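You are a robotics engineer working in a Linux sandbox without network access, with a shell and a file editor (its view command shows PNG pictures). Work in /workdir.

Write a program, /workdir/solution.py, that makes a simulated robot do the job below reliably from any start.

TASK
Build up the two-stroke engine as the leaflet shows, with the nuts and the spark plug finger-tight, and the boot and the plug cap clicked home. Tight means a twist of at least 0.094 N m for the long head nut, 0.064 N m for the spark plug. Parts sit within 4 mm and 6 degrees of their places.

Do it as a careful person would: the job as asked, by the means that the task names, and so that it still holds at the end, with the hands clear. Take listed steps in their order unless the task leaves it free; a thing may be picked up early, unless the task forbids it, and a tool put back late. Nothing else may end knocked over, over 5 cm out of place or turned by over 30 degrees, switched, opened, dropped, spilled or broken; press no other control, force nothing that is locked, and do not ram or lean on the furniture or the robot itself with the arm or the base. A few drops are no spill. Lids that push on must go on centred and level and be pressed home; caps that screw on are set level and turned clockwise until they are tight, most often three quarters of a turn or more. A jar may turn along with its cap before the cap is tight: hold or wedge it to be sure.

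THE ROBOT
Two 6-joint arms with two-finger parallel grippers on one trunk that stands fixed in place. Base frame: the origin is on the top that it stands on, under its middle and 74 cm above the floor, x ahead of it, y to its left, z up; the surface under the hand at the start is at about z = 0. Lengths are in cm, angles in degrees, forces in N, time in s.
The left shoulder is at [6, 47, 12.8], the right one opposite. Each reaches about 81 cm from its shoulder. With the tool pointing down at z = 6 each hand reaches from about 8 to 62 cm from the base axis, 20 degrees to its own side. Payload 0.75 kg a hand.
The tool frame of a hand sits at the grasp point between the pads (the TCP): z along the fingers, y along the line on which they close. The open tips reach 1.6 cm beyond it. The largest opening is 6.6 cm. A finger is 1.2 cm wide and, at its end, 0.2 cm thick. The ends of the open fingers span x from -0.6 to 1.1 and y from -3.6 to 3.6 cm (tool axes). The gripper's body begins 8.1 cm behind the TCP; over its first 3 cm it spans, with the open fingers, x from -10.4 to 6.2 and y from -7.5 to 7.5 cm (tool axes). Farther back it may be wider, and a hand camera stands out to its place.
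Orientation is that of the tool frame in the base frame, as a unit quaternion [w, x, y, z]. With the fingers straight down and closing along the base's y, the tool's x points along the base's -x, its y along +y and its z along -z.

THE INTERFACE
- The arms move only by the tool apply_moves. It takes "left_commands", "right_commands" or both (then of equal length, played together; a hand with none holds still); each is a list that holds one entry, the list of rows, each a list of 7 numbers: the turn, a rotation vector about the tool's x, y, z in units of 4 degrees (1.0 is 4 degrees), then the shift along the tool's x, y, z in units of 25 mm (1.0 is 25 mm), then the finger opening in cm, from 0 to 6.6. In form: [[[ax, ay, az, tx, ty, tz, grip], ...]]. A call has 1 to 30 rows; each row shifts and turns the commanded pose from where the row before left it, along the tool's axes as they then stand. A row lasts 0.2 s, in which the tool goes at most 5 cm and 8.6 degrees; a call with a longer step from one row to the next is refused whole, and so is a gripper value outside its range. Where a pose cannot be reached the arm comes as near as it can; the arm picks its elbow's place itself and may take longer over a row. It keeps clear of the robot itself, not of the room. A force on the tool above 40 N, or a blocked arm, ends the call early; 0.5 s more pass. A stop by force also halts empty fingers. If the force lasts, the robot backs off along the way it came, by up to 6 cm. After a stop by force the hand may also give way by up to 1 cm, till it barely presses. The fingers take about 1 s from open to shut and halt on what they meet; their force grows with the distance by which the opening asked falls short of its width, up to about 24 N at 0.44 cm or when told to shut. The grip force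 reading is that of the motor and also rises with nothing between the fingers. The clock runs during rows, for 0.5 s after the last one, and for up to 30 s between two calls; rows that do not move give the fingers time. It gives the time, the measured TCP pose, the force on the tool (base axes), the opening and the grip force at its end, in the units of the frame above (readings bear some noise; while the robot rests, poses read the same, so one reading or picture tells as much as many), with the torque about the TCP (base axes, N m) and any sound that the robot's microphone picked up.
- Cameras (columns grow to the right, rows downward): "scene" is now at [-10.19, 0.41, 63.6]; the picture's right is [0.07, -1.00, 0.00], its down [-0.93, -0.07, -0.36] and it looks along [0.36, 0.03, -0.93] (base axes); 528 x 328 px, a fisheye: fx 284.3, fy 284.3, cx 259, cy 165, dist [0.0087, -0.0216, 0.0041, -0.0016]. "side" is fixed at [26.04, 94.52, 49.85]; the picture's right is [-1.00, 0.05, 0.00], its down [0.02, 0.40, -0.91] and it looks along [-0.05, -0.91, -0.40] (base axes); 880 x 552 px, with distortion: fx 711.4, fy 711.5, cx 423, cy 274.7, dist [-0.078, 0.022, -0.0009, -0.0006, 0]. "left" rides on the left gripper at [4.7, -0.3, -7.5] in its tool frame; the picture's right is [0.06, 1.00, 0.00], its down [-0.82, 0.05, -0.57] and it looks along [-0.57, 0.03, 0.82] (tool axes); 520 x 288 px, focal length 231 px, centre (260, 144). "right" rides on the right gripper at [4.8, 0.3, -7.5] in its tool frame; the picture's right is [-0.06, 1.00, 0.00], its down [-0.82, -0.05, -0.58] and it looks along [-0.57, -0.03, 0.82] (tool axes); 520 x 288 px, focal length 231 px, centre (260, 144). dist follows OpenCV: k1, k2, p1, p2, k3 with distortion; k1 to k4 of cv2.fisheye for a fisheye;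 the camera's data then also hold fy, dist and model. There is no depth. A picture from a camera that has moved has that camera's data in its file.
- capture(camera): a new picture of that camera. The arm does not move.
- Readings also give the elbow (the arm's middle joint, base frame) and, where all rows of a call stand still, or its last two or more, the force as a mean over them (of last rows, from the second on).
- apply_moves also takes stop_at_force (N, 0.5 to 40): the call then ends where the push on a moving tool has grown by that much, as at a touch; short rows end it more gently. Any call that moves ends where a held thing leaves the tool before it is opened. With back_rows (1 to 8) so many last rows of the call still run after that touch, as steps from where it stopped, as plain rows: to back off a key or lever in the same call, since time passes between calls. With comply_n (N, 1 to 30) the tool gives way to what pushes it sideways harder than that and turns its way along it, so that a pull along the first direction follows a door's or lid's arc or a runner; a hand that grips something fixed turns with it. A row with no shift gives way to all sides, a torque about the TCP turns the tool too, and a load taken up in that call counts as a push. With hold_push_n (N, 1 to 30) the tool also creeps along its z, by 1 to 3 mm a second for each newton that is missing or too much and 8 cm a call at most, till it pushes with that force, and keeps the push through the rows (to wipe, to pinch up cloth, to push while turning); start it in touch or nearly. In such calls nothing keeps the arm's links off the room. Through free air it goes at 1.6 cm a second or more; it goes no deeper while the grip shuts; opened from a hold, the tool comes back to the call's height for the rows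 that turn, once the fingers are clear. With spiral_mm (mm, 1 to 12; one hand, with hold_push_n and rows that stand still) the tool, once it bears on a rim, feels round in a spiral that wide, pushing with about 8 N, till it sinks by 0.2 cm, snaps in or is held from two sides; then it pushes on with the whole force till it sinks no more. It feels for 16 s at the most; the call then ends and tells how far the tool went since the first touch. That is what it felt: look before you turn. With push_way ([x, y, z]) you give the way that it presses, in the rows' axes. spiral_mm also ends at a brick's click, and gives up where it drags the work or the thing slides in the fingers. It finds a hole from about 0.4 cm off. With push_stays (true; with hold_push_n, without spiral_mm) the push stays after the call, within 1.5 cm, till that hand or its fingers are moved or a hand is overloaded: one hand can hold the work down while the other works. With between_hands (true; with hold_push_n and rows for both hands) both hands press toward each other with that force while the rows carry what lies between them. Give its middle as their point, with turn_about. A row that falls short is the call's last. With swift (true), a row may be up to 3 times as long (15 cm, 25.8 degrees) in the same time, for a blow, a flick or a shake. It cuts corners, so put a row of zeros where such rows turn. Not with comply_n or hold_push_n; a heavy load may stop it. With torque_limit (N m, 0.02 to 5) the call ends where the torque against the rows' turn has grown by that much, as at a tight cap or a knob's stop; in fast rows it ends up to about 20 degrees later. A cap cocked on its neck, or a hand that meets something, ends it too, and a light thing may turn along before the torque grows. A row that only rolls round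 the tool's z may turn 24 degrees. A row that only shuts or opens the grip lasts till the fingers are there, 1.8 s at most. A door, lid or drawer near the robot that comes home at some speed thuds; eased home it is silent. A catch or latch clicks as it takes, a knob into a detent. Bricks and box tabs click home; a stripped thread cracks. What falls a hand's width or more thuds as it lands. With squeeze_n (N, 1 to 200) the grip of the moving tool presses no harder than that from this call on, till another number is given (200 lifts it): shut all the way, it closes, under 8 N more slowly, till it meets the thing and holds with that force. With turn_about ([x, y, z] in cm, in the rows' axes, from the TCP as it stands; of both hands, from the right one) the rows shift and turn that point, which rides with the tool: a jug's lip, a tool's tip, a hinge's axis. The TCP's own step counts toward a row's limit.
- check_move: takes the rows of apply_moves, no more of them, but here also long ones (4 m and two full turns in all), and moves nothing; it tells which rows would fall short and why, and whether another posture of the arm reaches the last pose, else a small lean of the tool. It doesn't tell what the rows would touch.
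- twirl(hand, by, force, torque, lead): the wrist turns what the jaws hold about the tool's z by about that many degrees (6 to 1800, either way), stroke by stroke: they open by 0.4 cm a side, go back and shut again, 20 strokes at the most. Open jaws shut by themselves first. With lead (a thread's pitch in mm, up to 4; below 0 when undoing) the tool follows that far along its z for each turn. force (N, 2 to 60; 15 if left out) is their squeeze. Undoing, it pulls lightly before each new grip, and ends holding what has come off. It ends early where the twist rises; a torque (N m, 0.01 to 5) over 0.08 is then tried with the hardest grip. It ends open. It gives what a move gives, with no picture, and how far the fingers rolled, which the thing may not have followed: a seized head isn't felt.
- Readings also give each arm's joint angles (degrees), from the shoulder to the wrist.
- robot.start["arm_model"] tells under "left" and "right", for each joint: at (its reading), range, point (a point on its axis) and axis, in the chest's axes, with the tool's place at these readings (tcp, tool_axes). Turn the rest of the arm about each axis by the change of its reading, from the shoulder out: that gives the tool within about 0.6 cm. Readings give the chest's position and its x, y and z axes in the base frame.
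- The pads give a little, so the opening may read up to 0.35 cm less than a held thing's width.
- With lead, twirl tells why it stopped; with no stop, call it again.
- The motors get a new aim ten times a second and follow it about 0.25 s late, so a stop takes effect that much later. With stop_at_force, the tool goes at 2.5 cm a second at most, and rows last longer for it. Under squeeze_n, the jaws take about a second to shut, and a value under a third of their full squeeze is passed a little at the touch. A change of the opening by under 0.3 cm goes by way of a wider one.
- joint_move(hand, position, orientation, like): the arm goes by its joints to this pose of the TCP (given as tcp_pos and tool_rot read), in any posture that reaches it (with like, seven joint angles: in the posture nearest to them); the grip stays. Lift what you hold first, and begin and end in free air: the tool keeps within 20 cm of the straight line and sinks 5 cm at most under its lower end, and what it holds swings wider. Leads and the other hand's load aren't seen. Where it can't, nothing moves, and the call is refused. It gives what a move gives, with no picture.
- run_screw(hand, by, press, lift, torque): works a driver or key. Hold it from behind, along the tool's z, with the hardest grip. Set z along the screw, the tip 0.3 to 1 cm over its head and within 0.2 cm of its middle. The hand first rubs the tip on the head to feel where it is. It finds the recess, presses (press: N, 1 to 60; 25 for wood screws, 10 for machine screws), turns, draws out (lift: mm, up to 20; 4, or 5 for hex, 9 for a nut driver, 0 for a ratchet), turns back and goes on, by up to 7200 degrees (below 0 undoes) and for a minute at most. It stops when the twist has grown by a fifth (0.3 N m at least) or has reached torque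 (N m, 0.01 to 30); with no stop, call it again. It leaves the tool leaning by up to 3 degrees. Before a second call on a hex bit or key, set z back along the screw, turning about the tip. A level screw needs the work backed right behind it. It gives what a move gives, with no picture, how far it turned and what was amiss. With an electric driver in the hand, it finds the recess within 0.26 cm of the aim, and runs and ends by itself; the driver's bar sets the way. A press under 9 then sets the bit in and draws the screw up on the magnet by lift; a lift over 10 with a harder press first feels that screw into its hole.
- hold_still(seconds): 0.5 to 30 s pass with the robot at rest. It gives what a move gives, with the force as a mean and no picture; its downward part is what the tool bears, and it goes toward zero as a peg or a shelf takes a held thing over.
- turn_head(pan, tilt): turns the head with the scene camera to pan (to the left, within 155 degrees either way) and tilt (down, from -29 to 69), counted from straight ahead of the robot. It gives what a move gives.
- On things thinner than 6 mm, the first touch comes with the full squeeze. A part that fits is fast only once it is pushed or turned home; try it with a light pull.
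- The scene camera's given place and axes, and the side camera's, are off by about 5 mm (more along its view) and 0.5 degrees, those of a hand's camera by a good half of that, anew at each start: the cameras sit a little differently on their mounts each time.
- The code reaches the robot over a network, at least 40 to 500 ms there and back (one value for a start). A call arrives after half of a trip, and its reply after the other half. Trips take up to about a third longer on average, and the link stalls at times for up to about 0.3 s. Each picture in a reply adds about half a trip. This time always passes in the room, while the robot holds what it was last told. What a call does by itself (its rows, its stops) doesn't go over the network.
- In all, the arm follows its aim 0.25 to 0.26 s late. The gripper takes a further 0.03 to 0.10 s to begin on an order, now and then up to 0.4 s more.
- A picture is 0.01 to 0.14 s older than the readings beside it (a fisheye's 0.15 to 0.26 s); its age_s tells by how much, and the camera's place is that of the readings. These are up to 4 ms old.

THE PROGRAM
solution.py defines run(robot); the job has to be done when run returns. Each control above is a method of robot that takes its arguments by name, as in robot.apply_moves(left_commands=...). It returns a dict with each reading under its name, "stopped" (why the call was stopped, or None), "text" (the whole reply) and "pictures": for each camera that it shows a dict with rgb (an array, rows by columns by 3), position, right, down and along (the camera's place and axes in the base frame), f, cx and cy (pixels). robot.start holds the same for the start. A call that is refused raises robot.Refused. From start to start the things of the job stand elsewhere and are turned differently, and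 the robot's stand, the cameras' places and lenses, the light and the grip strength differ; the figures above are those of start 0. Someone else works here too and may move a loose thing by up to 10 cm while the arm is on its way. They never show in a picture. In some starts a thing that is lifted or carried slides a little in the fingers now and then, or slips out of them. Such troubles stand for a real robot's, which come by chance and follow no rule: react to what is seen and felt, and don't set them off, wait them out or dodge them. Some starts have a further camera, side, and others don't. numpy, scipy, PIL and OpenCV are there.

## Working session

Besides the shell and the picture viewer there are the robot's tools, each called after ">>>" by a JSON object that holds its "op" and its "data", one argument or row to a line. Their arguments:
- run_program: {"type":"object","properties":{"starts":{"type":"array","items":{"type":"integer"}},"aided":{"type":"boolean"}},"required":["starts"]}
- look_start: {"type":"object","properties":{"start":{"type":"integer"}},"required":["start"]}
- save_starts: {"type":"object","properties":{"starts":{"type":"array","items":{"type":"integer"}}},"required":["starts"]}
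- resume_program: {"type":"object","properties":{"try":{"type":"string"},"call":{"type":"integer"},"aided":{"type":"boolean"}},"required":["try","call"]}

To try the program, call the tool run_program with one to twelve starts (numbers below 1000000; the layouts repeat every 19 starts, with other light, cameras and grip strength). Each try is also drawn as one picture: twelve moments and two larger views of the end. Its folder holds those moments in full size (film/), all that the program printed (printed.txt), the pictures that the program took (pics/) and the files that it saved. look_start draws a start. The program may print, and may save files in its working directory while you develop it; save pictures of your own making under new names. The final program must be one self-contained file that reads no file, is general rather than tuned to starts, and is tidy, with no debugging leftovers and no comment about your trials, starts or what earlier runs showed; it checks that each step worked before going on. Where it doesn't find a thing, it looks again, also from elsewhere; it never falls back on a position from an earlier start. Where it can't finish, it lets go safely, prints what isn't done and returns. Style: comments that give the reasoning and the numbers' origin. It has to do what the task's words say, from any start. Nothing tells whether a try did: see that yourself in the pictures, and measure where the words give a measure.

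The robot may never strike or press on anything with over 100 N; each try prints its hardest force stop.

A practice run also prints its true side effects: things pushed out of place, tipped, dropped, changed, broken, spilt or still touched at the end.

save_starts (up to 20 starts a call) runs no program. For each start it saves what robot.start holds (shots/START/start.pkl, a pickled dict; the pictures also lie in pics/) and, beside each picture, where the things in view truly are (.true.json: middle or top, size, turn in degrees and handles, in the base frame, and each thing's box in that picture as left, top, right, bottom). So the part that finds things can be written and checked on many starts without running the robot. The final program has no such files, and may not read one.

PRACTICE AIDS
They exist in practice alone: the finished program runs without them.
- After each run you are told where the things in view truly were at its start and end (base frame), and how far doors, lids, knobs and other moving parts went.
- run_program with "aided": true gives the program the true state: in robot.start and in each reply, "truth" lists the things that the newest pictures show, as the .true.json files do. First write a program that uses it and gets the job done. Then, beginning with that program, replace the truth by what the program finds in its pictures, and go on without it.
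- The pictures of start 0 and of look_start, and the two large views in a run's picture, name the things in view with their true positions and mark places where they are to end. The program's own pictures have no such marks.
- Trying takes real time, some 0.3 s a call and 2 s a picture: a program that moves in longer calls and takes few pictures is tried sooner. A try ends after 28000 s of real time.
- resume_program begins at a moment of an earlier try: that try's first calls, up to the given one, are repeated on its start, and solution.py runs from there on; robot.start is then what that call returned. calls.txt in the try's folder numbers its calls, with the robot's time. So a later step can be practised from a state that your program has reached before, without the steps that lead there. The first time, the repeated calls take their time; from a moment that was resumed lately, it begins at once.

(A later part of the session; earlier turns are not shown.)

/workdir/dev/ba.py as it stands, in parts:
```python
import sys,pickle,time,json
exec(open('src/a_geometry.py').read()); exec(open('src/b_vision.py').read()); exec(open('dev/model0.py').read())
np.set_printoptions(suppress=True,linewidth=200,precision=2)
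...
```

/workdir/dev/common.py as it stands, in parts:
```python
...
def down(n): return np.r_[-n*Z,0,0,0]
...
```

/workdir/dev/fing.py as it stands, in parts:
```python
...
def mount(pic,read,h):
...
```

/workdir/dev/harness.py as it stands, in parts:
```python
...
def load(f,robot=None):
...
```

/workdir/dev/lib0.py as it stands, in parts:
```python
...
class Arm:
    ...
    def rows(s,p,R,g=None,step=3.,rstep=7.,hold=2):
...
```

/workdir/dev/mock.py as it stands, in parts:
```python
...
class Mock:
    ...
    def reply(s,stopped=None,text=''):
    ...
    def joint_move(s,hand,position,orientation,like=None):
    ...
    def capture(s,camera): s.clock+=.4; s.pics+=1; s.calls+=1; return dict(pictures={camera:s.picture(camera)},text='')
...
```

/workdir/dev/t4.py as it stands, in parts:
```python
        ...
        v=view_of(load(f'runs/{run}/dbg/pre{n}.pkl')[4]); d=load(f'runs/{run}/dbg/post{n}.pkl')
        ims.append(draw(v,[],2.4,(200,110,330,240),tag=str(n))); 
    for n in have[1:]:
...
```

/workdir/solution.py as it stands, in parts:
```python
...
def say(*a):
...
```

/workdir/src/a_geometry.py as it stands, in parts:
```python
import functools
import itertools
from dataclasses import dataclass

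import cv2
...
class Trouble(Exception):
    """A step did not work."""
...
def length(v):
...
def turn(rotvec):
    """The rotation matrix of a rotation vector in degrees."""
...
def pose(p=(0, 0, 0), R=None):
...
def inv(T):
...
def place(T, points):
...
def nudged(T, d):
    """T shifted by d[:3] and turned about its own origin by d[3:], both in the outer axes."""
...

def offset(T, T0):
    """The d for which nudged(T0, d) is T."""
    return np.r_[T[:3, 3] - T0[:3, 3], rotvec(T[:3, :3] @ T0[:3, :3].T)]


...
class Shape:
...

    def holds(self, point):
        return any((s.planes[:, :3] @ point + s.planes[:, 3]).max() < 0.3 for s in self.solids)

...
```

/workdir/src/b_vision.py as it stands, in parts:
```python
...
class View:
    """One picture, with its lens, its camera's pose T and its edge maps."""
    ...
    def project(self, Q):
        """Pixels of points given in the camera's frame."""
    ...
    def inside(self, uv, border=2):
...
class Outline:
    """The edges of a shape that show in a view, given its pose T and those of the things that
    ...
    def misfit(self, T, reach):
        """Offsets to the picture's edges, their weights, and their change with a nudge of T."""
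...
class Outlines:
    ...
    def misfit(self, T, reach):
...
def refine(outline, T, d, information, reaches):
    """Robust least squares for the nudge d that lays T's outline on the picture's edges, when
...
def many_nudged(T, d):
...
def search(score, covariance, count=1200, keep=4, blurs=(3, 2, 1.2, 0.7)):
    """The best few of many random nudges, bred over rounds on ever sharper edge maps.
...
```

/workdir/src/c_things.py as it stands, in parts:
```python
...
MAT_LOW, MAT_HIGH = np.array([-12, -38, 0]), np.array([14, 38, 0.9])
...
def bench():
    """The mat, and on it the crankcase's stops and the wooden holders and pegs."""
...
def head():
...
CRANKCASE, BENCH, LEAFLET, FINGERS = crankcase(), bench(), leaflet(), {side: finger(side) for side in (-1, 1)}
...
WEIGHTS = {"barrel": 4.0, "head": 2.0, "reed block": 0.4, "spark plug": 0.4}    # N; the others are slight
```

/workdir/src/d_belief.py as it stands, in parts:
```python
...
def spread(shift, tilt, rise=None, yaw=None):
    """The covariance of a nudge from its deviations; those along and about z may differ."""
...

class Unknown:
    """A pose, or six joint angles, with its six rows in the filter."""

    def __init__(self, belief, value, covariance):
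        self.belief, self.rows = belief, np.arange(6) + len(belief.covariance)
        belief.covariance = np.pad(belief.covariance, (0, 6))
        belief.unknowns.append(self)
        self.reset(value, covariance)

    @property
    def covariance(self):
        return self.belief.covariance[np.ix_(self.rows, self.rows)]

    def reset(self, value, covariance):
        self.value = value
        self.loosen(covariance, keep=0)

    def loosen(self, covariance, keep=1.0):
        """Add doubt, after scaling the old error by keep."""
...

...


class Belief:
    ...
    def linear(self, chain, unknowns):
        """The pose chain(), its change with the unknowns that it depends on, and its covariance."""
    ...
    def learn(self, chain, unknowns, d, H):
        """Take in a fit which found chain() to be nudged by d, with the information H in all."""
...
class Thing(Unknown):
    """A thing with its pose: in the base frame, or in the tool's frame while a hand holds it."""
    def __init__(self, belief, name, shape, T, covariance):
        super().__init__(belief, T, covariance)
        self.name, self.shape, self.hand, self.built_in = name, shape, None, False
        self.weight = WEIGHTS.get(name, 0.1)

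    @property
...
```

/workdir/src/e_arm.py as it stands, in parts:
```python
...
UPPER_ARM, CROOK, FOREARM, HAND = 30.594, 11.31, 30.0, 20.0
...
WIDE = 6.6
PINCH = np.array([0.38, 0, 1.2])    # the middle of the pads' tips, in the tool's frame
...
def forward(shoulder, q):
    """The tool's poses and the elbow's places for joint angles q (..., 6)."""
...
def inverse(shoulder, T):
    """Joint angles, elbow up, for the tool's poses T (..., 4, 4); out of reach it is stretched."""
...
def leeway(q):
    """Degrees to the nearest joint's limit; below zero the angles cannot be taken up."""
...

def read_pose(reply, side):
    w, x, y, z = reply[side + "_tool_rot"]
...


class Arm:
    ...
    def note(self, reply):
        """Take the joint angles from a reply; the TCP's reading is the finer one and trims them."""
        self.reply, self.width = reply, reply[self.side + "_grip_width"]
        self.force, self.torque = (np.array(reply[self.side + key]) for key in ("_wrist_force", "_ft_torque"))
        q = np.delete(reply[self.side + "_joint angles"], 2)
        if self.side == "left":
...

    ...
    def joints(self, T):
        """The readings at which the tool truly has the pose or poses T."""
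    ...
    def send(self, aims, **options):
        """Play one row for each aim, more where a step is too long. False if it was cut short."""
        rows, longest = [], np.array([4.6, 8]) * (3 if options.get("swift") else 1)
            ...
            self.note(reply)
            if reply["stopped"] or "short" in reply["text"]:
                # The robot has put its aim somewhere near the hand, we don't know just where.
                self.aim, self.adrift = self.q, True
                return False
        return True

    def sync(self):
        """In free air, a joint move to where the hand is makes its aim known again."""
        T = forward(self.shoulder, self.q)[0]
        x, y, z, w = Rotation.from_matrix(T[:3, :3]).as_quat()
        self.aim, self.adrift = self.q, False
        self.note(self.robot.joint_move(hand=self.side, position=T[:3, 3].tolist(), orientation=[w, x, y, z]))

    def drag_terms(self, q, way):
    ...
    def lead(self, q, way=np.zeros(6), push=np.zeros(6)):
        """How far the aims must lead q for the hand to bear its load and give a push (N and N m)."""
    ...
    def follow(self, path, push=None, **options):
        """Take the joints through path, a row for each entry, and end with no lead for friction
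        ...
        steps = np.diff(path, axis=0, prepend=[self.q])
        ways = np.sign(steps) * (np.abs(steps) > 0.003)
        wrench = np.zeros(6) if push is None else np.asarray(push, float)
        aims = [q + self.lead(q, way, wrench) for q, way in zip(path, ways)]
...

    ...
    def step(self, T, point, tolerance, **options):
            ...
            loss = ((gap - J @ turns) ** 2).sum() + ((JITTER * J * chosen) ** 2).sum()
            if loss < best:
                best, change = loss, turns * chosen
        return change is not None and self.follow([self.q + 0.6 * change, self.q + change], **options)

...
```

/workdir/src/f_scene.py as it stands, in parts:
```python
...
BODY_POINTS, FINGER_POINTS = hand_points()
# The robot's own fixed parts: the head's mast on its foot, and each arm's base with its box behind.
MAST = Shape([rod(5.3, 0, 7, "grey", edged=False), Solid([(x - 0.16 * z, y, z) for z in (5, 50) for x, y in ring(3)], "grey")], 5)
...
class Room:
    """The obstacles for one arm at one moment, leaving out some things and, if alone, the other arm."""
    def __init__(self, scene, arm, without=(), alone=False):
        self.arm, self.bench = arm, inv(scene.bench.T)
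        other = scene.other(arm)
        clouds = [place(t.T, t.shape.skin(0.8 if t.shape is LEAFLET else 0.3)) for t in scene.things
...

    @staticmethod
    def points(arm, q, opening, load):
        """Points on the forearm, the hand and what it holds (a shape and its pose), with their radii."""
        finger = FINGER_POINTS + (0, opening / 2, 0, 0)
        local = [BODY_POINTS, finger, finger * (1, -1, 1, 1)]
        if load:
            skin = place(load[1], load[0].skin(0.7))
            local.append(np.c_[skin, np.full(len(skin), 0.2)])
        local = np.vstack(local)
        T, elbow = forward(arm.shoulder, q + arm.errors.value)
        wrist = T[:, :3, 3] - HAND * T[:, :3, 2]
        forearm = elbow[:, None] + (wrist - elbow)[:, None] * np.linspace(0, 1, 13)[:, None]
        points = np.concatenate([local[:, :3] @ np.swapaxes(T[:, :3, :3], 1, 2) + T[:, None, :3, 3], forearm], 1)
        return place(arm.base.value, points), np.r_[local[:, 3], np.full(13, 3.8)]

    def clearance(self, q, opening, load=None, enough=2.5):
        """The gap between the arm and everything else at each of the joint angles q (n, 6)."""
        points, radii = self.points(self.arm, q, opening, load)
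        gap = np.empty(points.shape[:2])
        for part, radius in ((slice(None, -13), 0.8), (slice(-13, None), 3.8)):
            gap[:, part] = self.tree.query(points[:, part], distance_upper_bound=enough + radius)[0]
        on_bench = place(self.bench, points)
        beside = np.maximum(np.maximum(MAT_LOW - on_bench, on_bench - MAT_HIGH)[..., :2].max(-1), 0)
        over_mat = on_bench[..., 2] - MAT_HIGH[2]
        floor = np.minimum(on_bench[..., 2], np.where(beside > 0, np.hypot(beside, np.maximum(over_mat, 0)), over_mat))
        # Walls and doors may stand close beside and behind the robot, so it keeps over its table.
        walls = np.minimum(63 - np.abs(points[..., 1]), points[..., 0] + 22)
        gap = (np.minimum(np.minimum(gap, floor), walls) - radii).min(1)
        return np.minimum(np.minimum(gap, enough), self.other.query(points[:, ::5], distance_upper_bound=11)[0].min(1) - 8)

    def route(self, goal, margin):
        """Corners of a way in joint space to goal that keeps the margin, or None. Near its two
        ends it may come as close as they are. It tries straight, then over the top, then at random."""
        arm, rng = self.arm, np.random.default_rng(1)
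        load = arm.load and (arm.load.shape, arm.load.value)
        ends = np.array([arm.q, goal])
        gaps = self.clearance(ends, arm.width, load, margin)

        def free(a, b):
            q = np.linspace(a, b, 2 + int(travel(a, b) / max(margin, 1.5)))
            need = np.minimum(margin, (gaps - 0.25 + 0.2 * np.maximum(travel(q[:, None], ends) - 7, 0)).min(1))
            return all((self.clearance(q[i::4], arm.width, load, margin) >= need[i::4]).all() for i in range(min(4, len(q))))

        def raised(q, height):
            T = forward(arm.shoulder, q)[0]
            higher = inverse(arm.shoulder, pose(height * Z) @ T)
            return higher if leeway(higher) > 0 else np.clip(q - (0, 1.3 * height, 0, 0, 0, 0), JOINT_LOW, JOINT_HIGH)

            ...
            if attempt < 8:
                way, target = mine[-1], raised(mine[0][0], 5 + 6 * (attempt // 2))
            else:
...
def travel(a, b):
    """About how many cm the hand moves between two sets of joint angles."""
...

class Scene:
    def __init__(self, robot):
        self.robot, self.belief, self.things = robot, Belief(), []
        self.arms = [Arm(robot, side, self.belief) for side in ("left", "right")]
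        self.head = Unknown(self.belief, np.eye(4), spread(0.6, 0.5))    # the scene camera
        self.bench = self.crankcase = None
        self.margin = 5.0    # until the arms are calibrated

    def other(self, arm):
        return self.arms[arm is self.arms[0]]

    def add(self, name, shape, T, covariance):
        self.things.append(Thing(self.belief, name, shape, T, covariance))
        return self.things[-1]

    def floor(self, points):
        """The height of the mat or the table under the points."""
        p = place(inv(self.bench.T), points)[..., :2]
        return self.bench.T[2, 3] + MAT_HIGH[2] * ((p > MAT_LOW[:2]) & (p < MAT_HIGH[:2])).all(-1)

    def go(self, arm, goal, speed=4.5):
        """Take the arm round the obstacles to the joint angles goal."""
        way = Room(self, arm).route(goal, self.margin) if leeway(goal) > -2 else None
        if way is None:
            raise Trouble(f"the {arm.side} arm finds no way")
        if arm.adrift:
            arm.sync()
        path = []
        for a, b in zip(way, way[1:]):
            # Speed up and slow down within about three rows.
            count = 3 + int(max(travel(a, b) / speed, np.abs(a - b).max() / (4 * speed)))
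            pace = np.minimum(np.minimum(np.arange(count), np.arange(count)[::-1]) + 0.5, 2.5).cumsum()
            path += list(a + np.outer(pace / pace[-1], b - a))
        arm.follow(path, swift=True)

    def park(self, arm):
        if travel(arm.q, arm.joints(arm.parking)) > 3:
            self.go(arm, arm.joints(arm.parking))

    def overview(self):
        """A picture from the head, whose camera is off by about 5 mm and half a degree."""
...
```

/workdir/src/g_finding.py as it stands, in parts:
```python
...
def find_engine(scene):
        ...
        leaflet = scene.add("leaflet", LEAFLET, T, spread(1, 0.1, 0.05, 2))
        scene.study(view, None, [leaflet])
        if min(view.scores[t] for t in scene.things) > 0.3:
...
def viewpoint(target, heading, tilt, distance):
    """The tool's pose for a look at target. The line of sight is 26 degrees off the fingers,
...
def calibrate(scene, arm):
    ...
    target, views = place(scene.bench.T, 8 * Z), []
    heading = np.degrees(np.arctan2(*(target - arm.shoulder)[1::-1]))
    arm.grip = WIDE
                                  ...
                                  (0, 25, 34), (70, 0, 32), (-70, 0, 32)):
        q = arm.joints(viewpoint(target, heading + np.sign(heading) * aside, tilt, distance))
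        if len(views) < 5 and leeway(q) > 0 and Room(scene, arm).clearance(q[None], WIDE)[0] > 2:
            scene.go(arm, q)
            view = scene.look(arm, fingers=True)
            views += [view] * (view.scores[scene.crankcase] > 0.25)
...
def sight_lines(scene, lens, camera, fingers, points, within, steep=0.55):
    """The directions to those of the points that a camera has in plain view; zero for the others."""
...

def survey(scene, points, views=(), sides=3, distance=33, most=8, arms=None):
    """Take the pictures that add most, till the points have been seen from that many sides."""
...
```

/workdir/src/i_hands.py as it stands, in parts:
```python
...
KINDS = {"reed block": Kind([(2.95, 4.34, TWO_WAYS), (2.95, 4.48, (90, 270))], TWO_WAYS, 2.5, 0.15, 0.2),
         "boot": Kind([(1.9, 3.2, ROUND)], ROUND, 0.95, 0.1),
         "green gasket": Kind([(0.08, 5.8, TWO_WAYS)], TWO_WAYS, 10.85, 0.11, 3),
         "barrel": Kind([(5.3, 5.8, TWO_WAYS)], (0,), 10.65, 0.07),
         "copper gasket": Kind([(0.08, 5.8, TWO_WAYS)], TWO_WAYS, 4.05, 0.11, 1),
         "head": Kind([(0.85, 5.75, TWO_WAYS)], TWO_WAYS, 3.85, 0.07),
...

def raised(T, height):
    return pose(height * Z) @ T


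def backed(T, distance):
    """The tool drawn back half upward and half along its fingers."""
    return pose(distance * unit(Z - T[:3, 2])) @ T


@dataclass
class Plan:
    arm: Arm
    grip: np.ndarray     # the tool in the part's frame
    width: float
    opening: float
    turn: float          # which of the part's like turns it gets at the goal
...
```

View /workdir/dev/v.png

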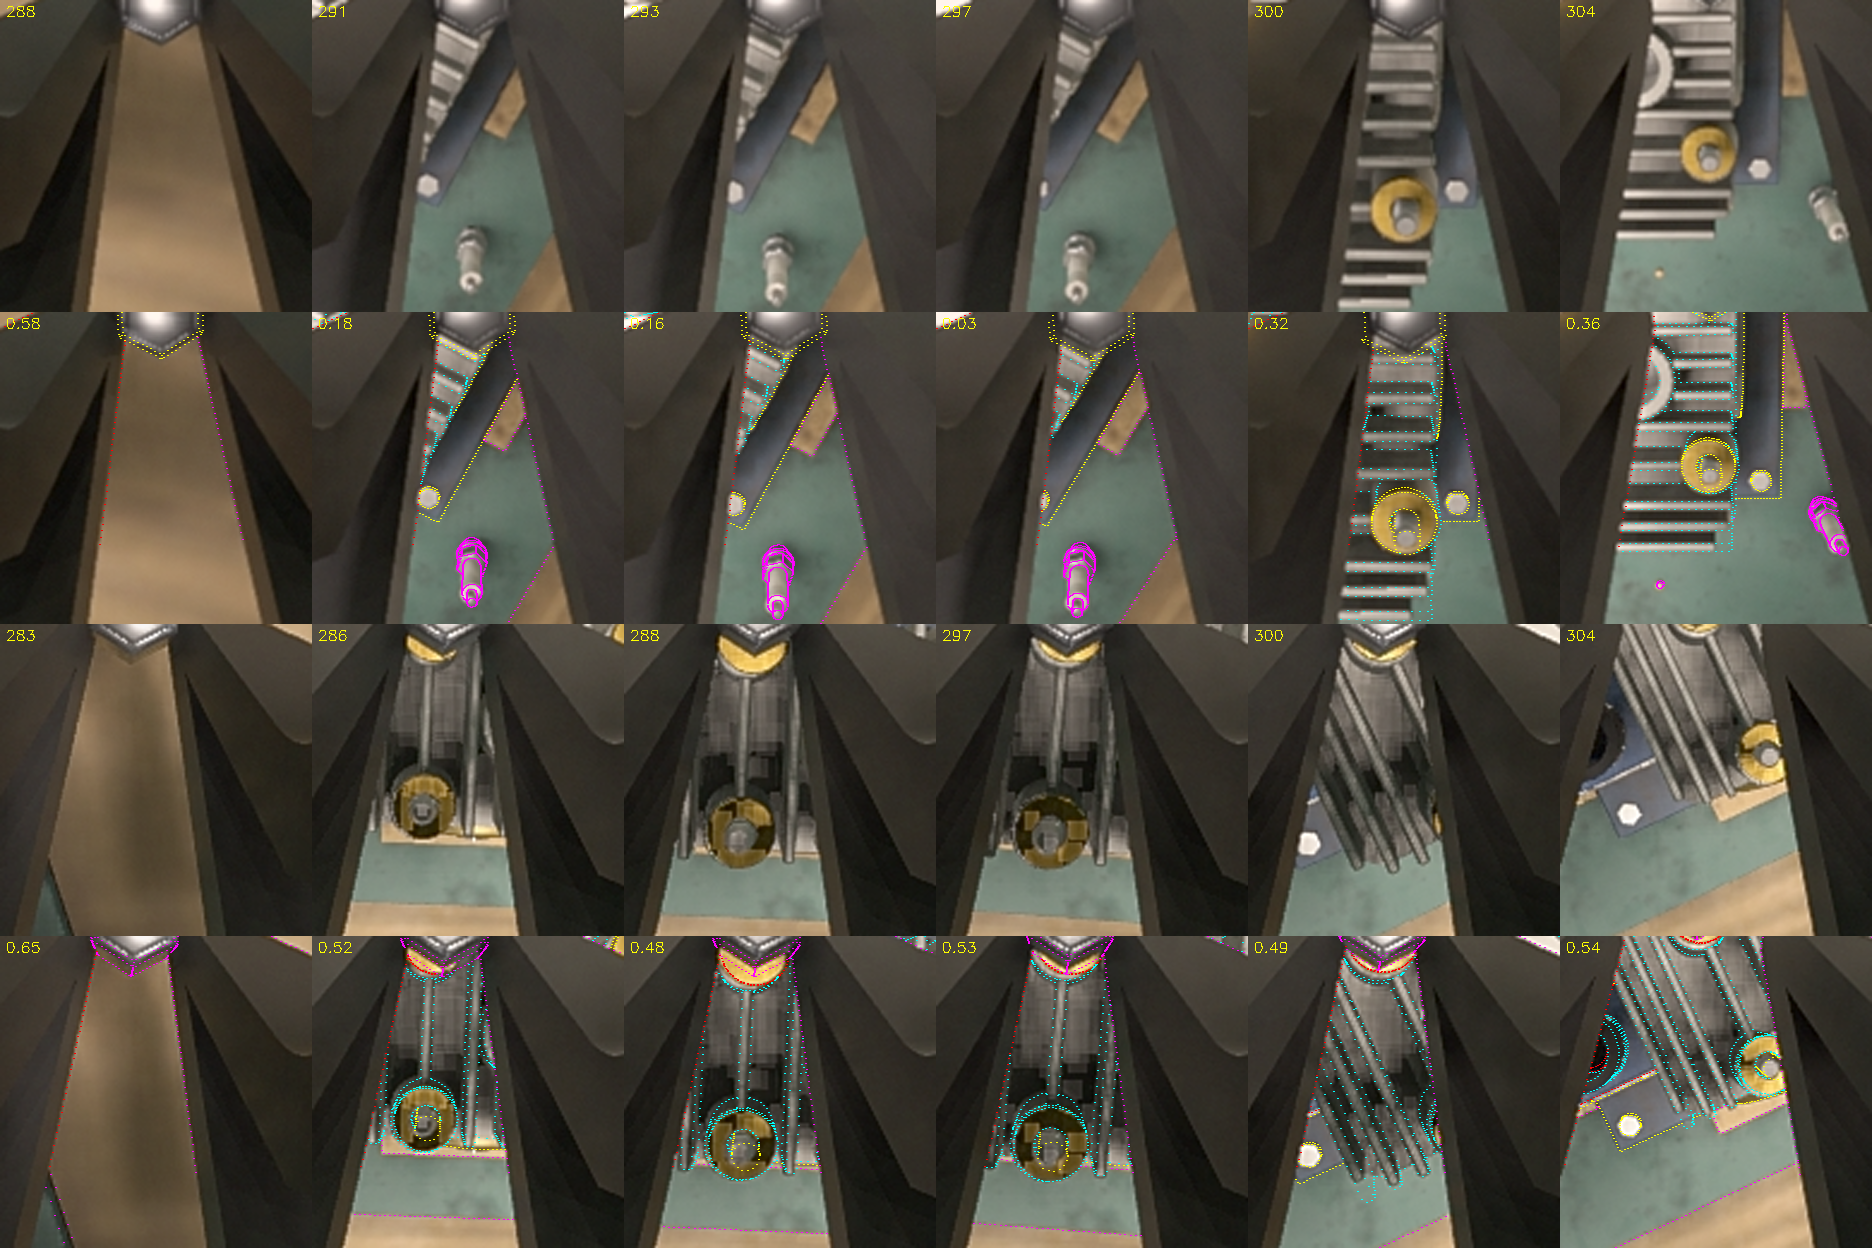

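```bash
cd /workdir; sed -i 's/2.4,(200,110,330,240)/4,(220,55,298,133)/g' dev/t4.py; python dev/t4.py
```

```text
(no output)
```

View /workdir/dev/v.png

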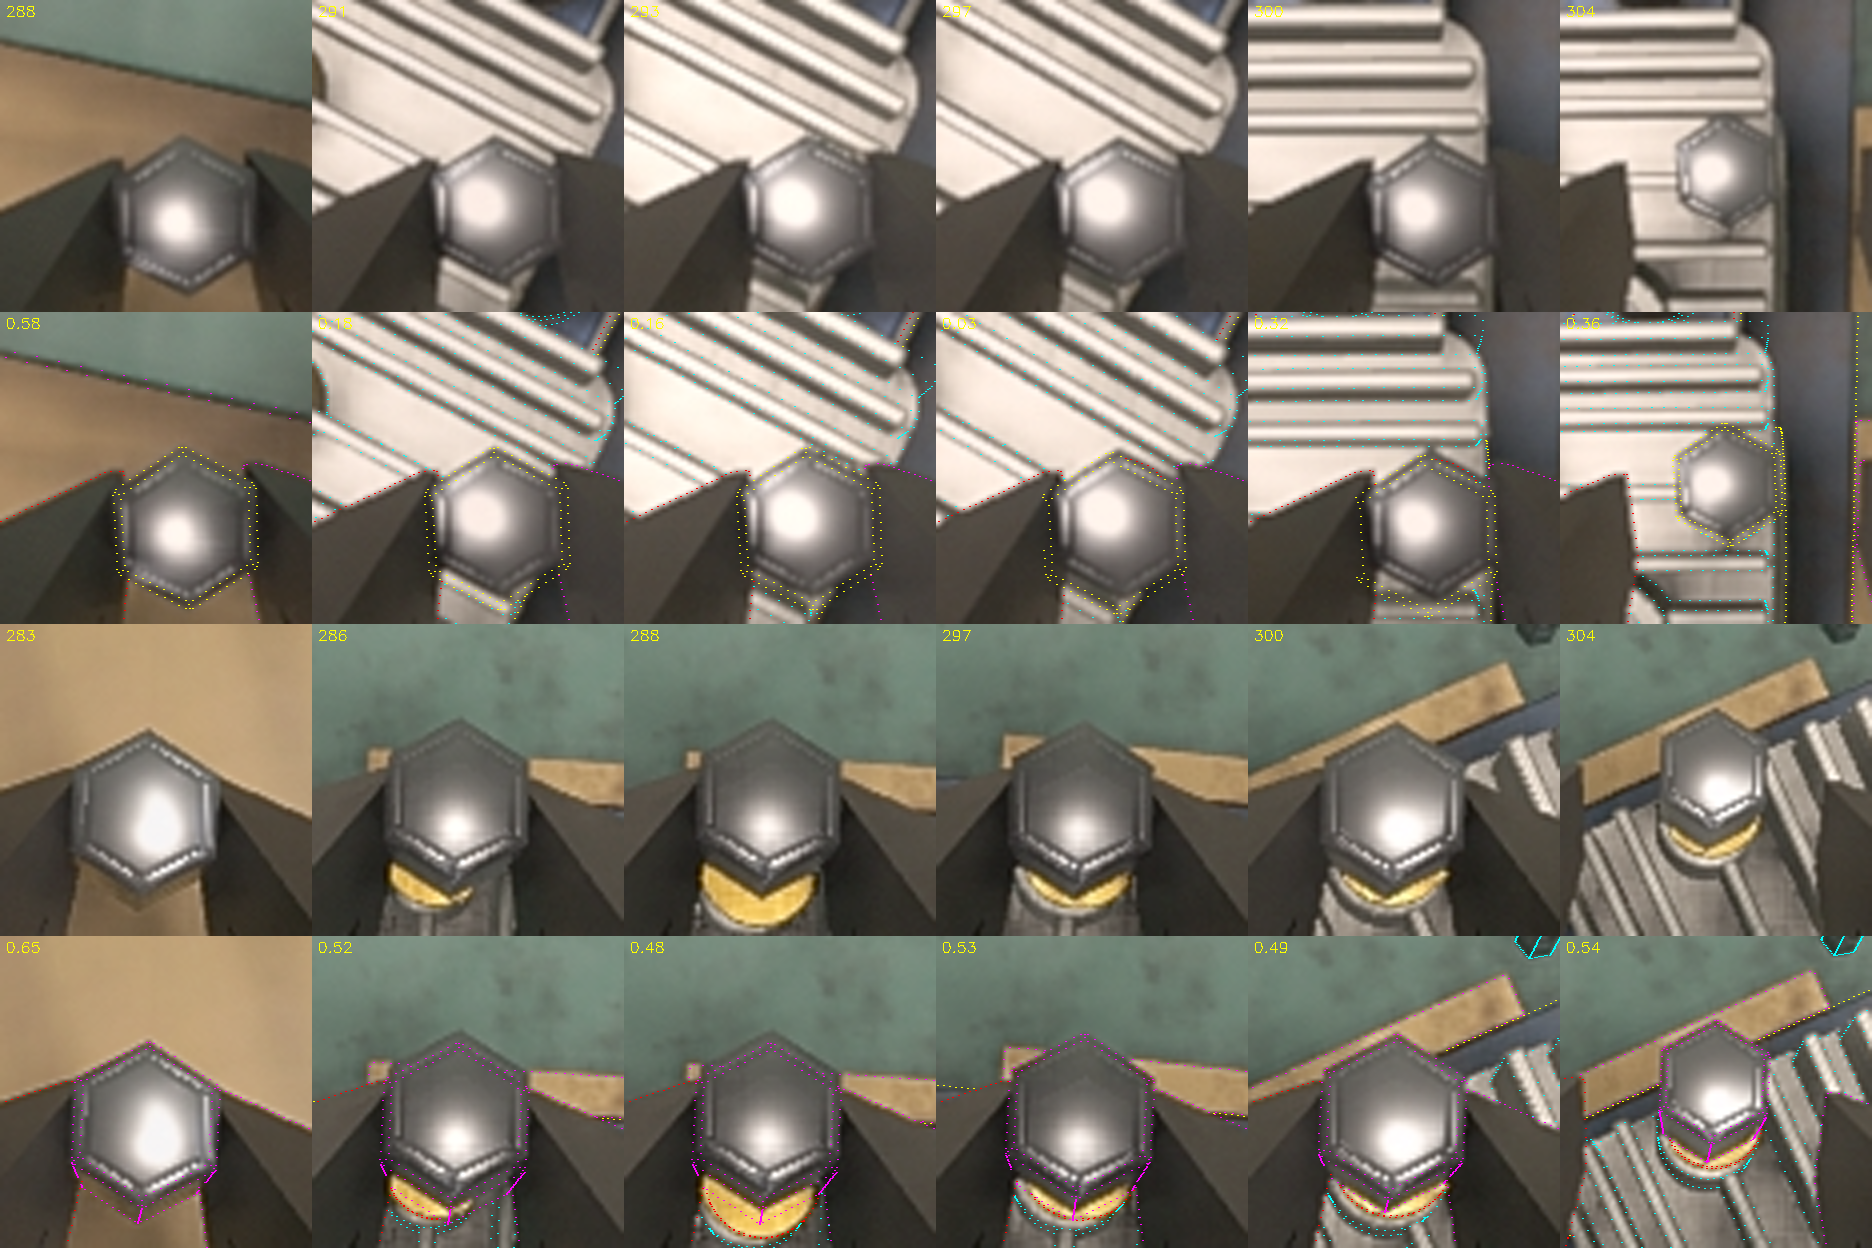

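```bash
cd /workdir; cp -r src /tmp/src_backup_1; python - <<'EOF'
import re
def sub(f,a,b,n=1):
    s=open(f).read(); assert s.count(a)>=1,(f,a); open(f,'w').write(s.replace(a,b) if n==0 else s.replace(a,b,n))

# ---- geometry
sub('src/a_geometry.py','''def offset(T, T0):''','''def raised(T, height):
    return pose(height * Z) @ T


def spun(T, degrees):
    """T turned about its own z."""
    return T @ pose(R=turn(degrees * Z))


def bearing(v):
    """The direction of a vector seen from above, counter-clockwise from x."""
    return np.degrees(np.arctan2(v[1], v[0]))


def offset(T, T0):''')
sub('src/a_geometry.py','''    def holds(self, point):''','''    @functools.cached_property
    def tree(self):
        return cKDTree(self.skin(0.3))

    def holds(self, point):''')

# ---- belief
sub('src/d_belief.py','''class Unknown:''','''def pivoted(covariance, lever):
    """The same doubt, with the turns about the point that lies lever away from the origin."""
    A = np.eye(6)
    A[:3, 3:] = np.radians(np.cross(np.eye(3), lever))
    return A @ covariance @ A.T


class Unknown:''')
sub('src/d_belief.py','''        self.name, self.shape, self.hand, self.built_in = name, shape, None, False
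        self.weight = WEIGHTS.get(name, 0.1)
''','''        self.name, self.shape, self.weight = name, shape, WEIGHTS.get(name, 0.1)
        self.hand, self.built_in, self.clicked = None, False, False
        self.seen_closely = False
''')

# ---- arm
sub('src/e_arm.py','''def read_pose(reply, side):''','''def down(newtons):
    return np.r_[-newtons * Z, 0, 0, 0]


def read_pose(reply, side):''')
sub('src/e_arm.py','''        self.force, self.torque = (np.array(reply[self.side + key]) for key in ("_wrist_force", "_ft_torque"))
''','''        heard = re.findall(r"\\b(snap|pop)\\b", reply["text"].partition("heard:")[2]) if self.load else ()
        for sound in heard:
            self.load.clicked = sound == "snap"
''')
sub('src/a_geometry.py','import itertools\n','import itertools\nimport re\n')
sub('src/e_arm.py','''        """Play one row for each aim, more where a step is too long. False if it was cut short."""''',
 '''        """Play one row for each aim, more where a step is too long. False if a torque limit ended it."""''')
sub('src/e_arm.py','''            if reply["stopped"] or "short" in reply["text"]:
                # The robot has put its aim somewhere near the hand, we don't know just where.
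                self.aim, self.adrift = self.q, True
                return False
        return True
''','''            if reply["stopped"] or "short by" in reply["text"]:
                # The robot has put its aim somewhere near the hand, we don't know just where.
                self.aim, self.adrift = self.q, True
                if "torque_limit" in options and "torque" in str(reply["stopped"]):
                    return False
                raise Trouble(f"the {self.side} arm stopped: {reply['stopped'] or 'out of reach'}")
        return True
''')
sub('src/e_arm.py','''        T = forward(self.shoulder, self.q)[0]
        x, y, z, w = Rotation.from_matrix(T[:3, :3]).as_quat()
        self.aim, self.adrift = self.q, False
        self.note(self.robot.joint_move(hand=self.side, position=T[:3, 3].tolist(), orientation=[w, x, y, z]))
''','''        aim = self.q + self.lead(self.q)
        T = forward(self.shoulder, aim)[0]
        x, y, z, w = Rotation.from_matrix(T[:3, :3]).as_quat().tolist()
        try:
            self.note(self.robot.joint_move(hand=self.side, position=T[:3, 3].tolist(), orientation=[w, x, y, z],
                                            like=list(self.reply[self.side + "_joint angles"])))
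        except self.robot.Refused:
            return    # too near something; the next occasion will do
        self.aim, self.adrift = aim, False
''')
sub('src/e_arm.py','''        ways = np.sign(steps) * (np.abs(steps) > 0.003)
''','''        if np.abs(steps).max() > 35:
            raise Trouble(f"the {self.side} wrist would have to flip")
        ways = np.sign(steps) * (np.abs(steps) > 0.003)
''')
sub('src/e_arm.py','''            if loss < best:
''','''            if loss < best and np.abs(turns).max() < 10:
''')

# ---- scene
s=open('src/f_scene.py').read()
a=s.index('    @staticmethod\n    def points('); b=s.index('    def route(')
s=s[:a]+'''    @staticmethod
    def points(arm, q, opening, load):
        """Points on the forearm, the hand and what it holds (a shape and its pose), with their radii."""
        local = hand_at(opening)
        if load:
            skin = place(load[1], load[0].skin(0.7))
            local = np.vstack([local, np.c_[skin, np.full(len(skin), 0.2)]])
        T, elbow = forward(arm.shoulder, q + arm.errors.value)
        wrist = T[:, :3, 3] - HAND * T[:, :3, 2]
        forearm = elbow[:, None] + (wrist - elbow)[:, None] * np.linspace(0, 1, 13)[:, None]
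        points = np.concatenate([local[:, :3] @ np.swapaxes(T[:, :3, :3], 1, 2) + T[:, None, :3, 3], forearm], 1)
        return place(arm.base.value, points), np.r_[local[:, 3], np.full(13, 3.8)]

    def clearance(self, q, opening, load=None, enough=2.5, higher=0):
        """The gap between the arm and everything else at each of the joint angles q (n, 6),
        with the table taken to be so much higher."""
        points, radii = self.points(self.arm, q, opening, load)
        gap = np.empty(points.shape[:2])
        for part, radius in ((slice(None, -13), 0.8), (slice(-13, None), 3.8)):
            gap[:, part] = self.tree.query(points[:, part], distance_upper_bound=enough + radius)[0]
        on_bench = place(self.bench, points)
        beside = np.maximum(np.maximum(MAT_LOW - on_bench, on_bench - MAT_HIGH)[..., :2].max(-1), 0)
        over_mat = on_bench[..., 2] - MAT_HIGH[2]
        floor = np.minimum(on_bench[..., 2] - np.reshape(higher, (-1, 1)),
                           np.where(beside > 0, np.hypot(beside, np.maximum(over_mat, 0)), over_mat))
        # Walls and doors may stand close beside and behind the robot, so it keeps over its table.
        walls = np.minimum(66 - np.abs(points[..., 1]), points[..., 0] + 22)
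        gap = (np.minimum(np.minimum(gap, floor), walls) - radii).min(1)
        return np.minimum(np.minimum(gap, enough), self.other.query(points[:, ::5], distance_upper_bound=11)[0].min(1) - 8)

'''+s[b:]
s=s.replace('''# The robot's own fixed parts''','''

def hand_at(opening):
    finger = FINGER_POINTS + (0, opening / 2, 0, 0)
    return np.vstack([BODY_POINTS, finger, finger * (1, -1, 1, 1)])


# The robot's own fixed parts''')
s=s.replace('''        self.arm, self.bench = arm, inv(scene.bench.T)
''','''        self.arm, self.bench, self.rng = arm, inv(scene.bench.T), scene.rng
''').replace("arm, rng = self.arm, np.random.default_rng(1)","arm, rng = self.arm, self.rng")
s=s.replace('''            need = np.minimum(margin, (gaps - 0.25 + 0.2 * np.maximum(travel(q[:, None], ends) - 7, 0)).min(1))
            return all((self.clearance(q[i::4], arm.width, load, margin) >= need[i::4]).all() for i in range(min(4, len(q))))

        def raised(q, height):
            T = forward(arm.shoulder, q)[0]
            higher = inverse(arm.shoulder, pose(height * Z) @ T)
''','''            away = np.maximum(travel(q[:, None], ends) - 7, 0)
            need = np.minimum(margin, (gaps - 0.25 + 0.2 * away).min(1))
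            # On the way it stays over the tallest part, since parts may not be where they were seen.
            higher = np.minimum(0.5 * away.min(1), 7)
            return all((self.clearance(q[i::4], opening, load, margin, higher[i::4]) >= need[i::4]).all()
                       for i in range(min(4, len(q))))

        def lifted(q, height):
            higher = inverse(arm.shoulder, raised(forward(arm.shoulder, q)[0], height))
''').replace("mine[-1], raised(mine[0][0]","mine[-1], lifted(mine[0][0]")
s=s.replace('''        ends = np.array([arm.q, goal])
        gaps = self.clearance(ends, arm.width, load, margin)
''','''        ends, opening = np.array([arm.q, goal]), max(arm.width, arm.grip)
        gaps = self.clearance(ends, opening, load, margin)
''')
a=s.index('class Scene:')
s=s[:a]+'''class Scene:
    def __init__(self, robot):
        self.robot, self.belief, self.things, self.rng = robot, Belief(), [], np.random.default_rng(0)
        self.arms = [Arm(robot, side, self.belief) for side in ("left", "right")]
        self.head = Unknown(self.belief, np.eye(4), spread(0.6, 0.5))    # the scene camera
        self.bench = self.crankcase = None
        self.margin = 5.0    # cm that the arms keep off things; less once they are calibrated

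    def other(self, arm):
        return self.arms[arm is self.arms[0]]

    def add(self, name, shape, T, covariance):
        self.things.append(Thing(self.belief, name, shape, T, covariance))
        return self.things[-1]

    def floor(self, points):
        """The height of the mat or the table under the points."""
        p = place(inv(self.bench.T), points)[..., :2]
        return self.bench.T[2, 3] + MAT_HIGH[2] * ((p > MAT_LOW[:2]) & (p < MAT_HIGH[:2])).all(-1)

    def move(self, arm, goal, speed=4.5):
        """Take the arm round the obstacles to the joint angles goal, by up to speed cm a row."""
        if arm.adrift:
            arm.sync()
        way = Room(self, arm).route(goal, self.margin) if leeway(goal) > -3 else None
        if way is None:
            raise Trouble(f"the {arm.side} arm finds no way")
        path = []
        for a, b in zip(way, way[1:]):
            # Speed up and slow down within about three rows.
            count = 3 + int(max(travel(a, b) / speed, np.abs(a - b).max() / (4 * speed)))
            pace = np.minimum(np.minimum(np.arange(count), np.arange(count)[::-1]) + 0.5, 2.5).cumsum()
            path += list(a + np.outer(pace / pace[-1], b - a))
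        arm.follow(path, swift=True)

    def park(self, arm):
        if travel(arm.q, arm.joints(arm.parking)) > 8:
            self.move(arm, arm.joints(arm.parking))

    def go(self, arm, T, speed=4.5):
        """Take the tool to the pose T. One arm works at a time, so the other is parked first."""
        self.park(self.other(arm))
        self.move(arm, arm.joints(T), speed)

    def overview(self):
        """A picture from the head, whose camera is off by about 5 mm and half a degree."""
        view = View(self.robot.capture(camera="scene")["pictures"]["scene"])
        self.head.reset(view.T, spread(0.6, 0.5))
        return view

    def look(self, arm, wanted=None, fingers=False):
        """Take a picture with the hand's camera and learn from the known things in it.
        Returns the view, whose scores tell how well each thing was borne out."""
        view = View(self.robot.capture(camera=arm.side)["pictures"][arm.side])
        self.study(view, arm, wanted, fingers)
        return view

    def study(self, view, arm, wanted=None, fingers=False):
        """Fit the held part, the biggest things in the view, and those wanted; arm None is the head.
        wanted gives for each thing the covariance of how it may have moved."""
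        camera, errors = (arm.camera, arm.unknowns) if arm else (lambda: self.head.value, [self.head])
        held, slack = [arm.load] if arm and arm.load else [], dict(wanted or {})
        for thing in held:
            # It may have slid between the pads, swung about them, or rolled if it is round.
            slack[thing] = pivoted(np.diag([0.3, 0.03, 0.35, 1, 5, 1.5]) ** 2, PINCH - thing.value[:3, 3])
            slack[thing][3:, 3:] += np.outer(*[thing.value[:3, 2]] * 2) * 10 ** 2 * (len(KINDS[thing.name].turns) > 2)

        def jaw(side):
            return inv(arm.mount.value) @ pose((0, side * arm.width / 2, 0))

        def seen(thing):
            return inv(arm.mount.value) @ thing.value if thing in held else inv(camera()) @ thing.T

        def size(thing):
            middle = place(seen(thing), thing.shape.middle)
            return thing.shape.radius / length(middle) * view.inside(view.project(middle), -60)

        def hiding(thing):
            return ([(FINGERS[side], jaw(side)) for side in FINGERS if arm]
                    + [(t.shape, seen(t)) for t in self.things if t is not thing])
        for side in FINGERS if fingers else ():
            self.measure(view, FINGERS[side], lambda: jaw(side), [arm.mount], [])
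        # Big, well-known things come first: they fix the camera for the small ones.
        rest = sorted((t for t in self.things if t not in (self.crankcase, self.bench, *slack)), key=size)
        landmarks = [self.crankcase, self.bench] + [t for t in rest[::-1][:4] if size(t) > 0.03]
        for thing in dict.fromkeys([*held, *landmarks, *slack]):
            thing.loosen(spread(0.005, 0.01) * (thing is not self.bench))
            unknowns = [thing, arm.mount] if thing in held else [thing, *errors]
            view.scores[thing] = self.measure(view, thing.shape, lambda: seen(thing), unknowns, hiding(thing), slack.get(thing))
        view.T = camera()
        view.on_bench = inv(self.bench.T) @ view.T
        view.fingers = [(FINGERS[side], jaw(side)) for side in FINGERS if arm]

    def measure(self, view, shape, chain, unknowns, others, slack=None):
        """Fit a shape whose pose in the camera's frame is chain(), and learn from it. Returns the share
        of its outline that was found. With slack, the first unknown is also taken to have jumped,
        and that is believed if it fits clearly better."""
        score, d, H = self.fit(view, shape, chain, unknowns, others, 20)
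        if slack is not None:
            before = self.belief.covariance.copy()
            unknowns[0].loosen(slack)
            jumped = self.fit(view, shape, chain, unknowns, others, 0)
            if jumped[0] > max(score + 0.05, 0.25):
                say('    jumped',unknowns[0].name,round(score,2),round(jumped[0],2),jumped[1])
                score, d, H = jumped
            else:
                self.belief.covariance = before
        if score > 0.25:
            self.belief.learn(chain, unknowns, d, H)
        return score

    def fit(self, view, shape, chain, unknowns, others, caution):
        """The score, nudge and information of the best fit within the present doubt. Short outlines
        match by chance: it takes 25 pixels, and caution pixels for each pixel of doubt."""
        outline = Outline(view, shape, chain(), others, 800)
        if outline.weight.sum() < 25:
            return 0.0, None, None
        T, _, covariance = self.belief.linear(chain, unknowns)
        information = np.linalg.inv(covariance)
        J = outline.misfit(T, 1)[2]
        doubt = np.sqrt(np.average(((J @ covariance) * J).sum(1), weights=outline.weight))
        if outline.weight.sum() < caution * doubt:
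            return 0.0, None, None
        starts = [np.zeros(6)]
        if doubt > 1:
            rough = Outline(view, shape, T, others, 150)
            starts += list(search(lambda d, blur: rough.score(many_nudged(T, d), blur), covariance,
                                  1200 if doubt < 5 else 3000, 3))
        fits = [refine(outline, T, d, information, (2.5, 2, 1.5)) for d in starts]
        d, H = max(fits, key=lambda fit: outline.score(nudged(T, fit[0])) - 0.004 * fit[0] @ information @ fit[0])
        if doubt > 1:
            outline = Outline(view, shape, nudged(T, d), others, 800)
            d, H = refine(outline, T, d, information, (2, 1.5, 1.5))
        return float(outline.score(nudged(T, d))), d, H
'''
open('src/f_scene.py','w').write(s)

# ---- finding
s=open('src/g_finding.py').read()
s=s.replace("scene.study(view, None, [leaflet])","scene.study(view, None, {leaflet: None})")
s=s.replace("heading = np.degrees(np.arctan2(*(target - arm.shoulder)[1::-1]))","heading = bearing(target - arm.shoulder)")
s=s.replace('''        q = arm.joints(viewpoint(target, heading + np.sign(heading) * aside, tilt, distance))
''','''        T = viewpoint(target, heading + np.sign(heading) * aside, tilt, distance)
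        q = arm.joints(T)
''').replace('''            scene.go(arm, q)
            view = scene.look(arm, fingers=True)''','''            scene.go(arm, T)
            view = scene.look(arm, fingers=True)''')
a=s.index('def survey(')
s=s[:a]+'''def tour(scene, points, views=(), sides=3, distance=33, most=8):
    """Take a hand's camera to the viewpoints that add most, one after the other, till the points have
    been seen from that many sides. Yields the arm at each."""
    rng, within = scene.rng, 1.5 * distance
    seen = [sight_lines(scene, v, scene.bench.T @ v.on_bench, v.fingers, points, within) for v in views]

    def new_side(lines, earlier):
        return lines.any(1) & np.all([(lines * other).sum(1) < 0.94 for other in earlier] or True, axis=0)
    count = np.sum([new_side(lines, seen[:i]) for i, lines in enumerate(seen)] or [np.zeros(len(points))], axis=0)
    options = []
    for arm in scene.arms if (count < sides).any() else ():
        jaws = [(FINGERS[side], inv(arm.mount.value) @ pose((0, side * WIDE / 2, 0))) for side in FINGERS]
        tools = np.array([viewpoint(p, rng.uniform(0, 360), rng.uniform(-45, 20), distance)
                          for p in points[rng.integers(len(points), size=300)]])
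        q, room = arm.joints(tools), Room(scene, arm, alone=True)
        options += [(arm, q[i], tools[i], sight_lines(scene, arm.lens, tools[i] @ arm.mount.value, jaws, points, within))
                    for i in np.nonzero(leeway(q) > 3)[0][:70] if room.clearance(q[i][None], WIDE, enough=3)[0] >= 2.5]
    for _ in range(min(most, len(options))):
        gains = np.array([new_side(lines, seen) @ (0.6 ** count * (count < sides)) for *_, lines in options])
        unparked = {arm: travel(arm.q, arm.joints(arm.parking)) for arm in scene.arms}
        best = np.argmax(gains / [80 + travel(arm.q, q) + unparked[scene.other(arm)] for arm, q, *_ in options])
        if gains[best] < 0.2 * len(points) / max(most, 8):
            return
        arm, _, T, lines = options.pop(best)
        arm.grip = WIDE
        scene.go(arm, T)
        yield arm
        count = count + new_side(lines, seen)
        seen.append(lines)


def survey(scene, points, views, sides=3, distance=33, most=8):
    """The views, and as many more as it takes to see the points well."""
    return views + [scene.look(arm) for arm in tour(scene, points, views, sides, distance, most)]
'''
open('src/g_finding.py','w').write(s)
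EOF
grep -n "^def raised" -A2 src/i_hands.py; python - <<'EOF'
import pickle
s=pickle.load(open('/workdir/shots/0/start.pkl','rb')); print([k for k in s]); print(s['text'][:300] if 'text' in s else None)
EOF
```

```text
36:def raised(T, height):
37-    return pose(height * Z) @ T
38-
['stopped', 'text', 'clock', 'left_tcp_pos', 'left_tool_rot', 'left_wrist_force', 'left_ft_torque', 'left_grip_width', 'left_grasp_force', 'left_joint angles', 'left_elbow', 'right_tcp_pos', 'right_tool_rot', 'right_wrist_force', 'right_ft_torque', 'right_grip_width', 'right_grasp_force', 'right_joint angles', 'right_elbow', 'chest position', 'chest axes', 'head pan, tilt', 'pictures', 'arm_model']
clock: 0.0
left_tcp_pos: [29.98, 47.05, 32.41]
left_tool_rot: [-0.008, 0.001, 1.0, -0.001]
left_wrist_force: [-0.4, -0.1, 0.4]
left_ft_torque: [-0.01, -0.05, -0.02]
left_grip_width: 6.61
left_grasp_force: 0.1
left_joint angles: [-0.2, -19.1, 0.0, 91.1, 0.1, 109.0, -0.3]
left_elbow: [1.76, 47.19, 42.
```

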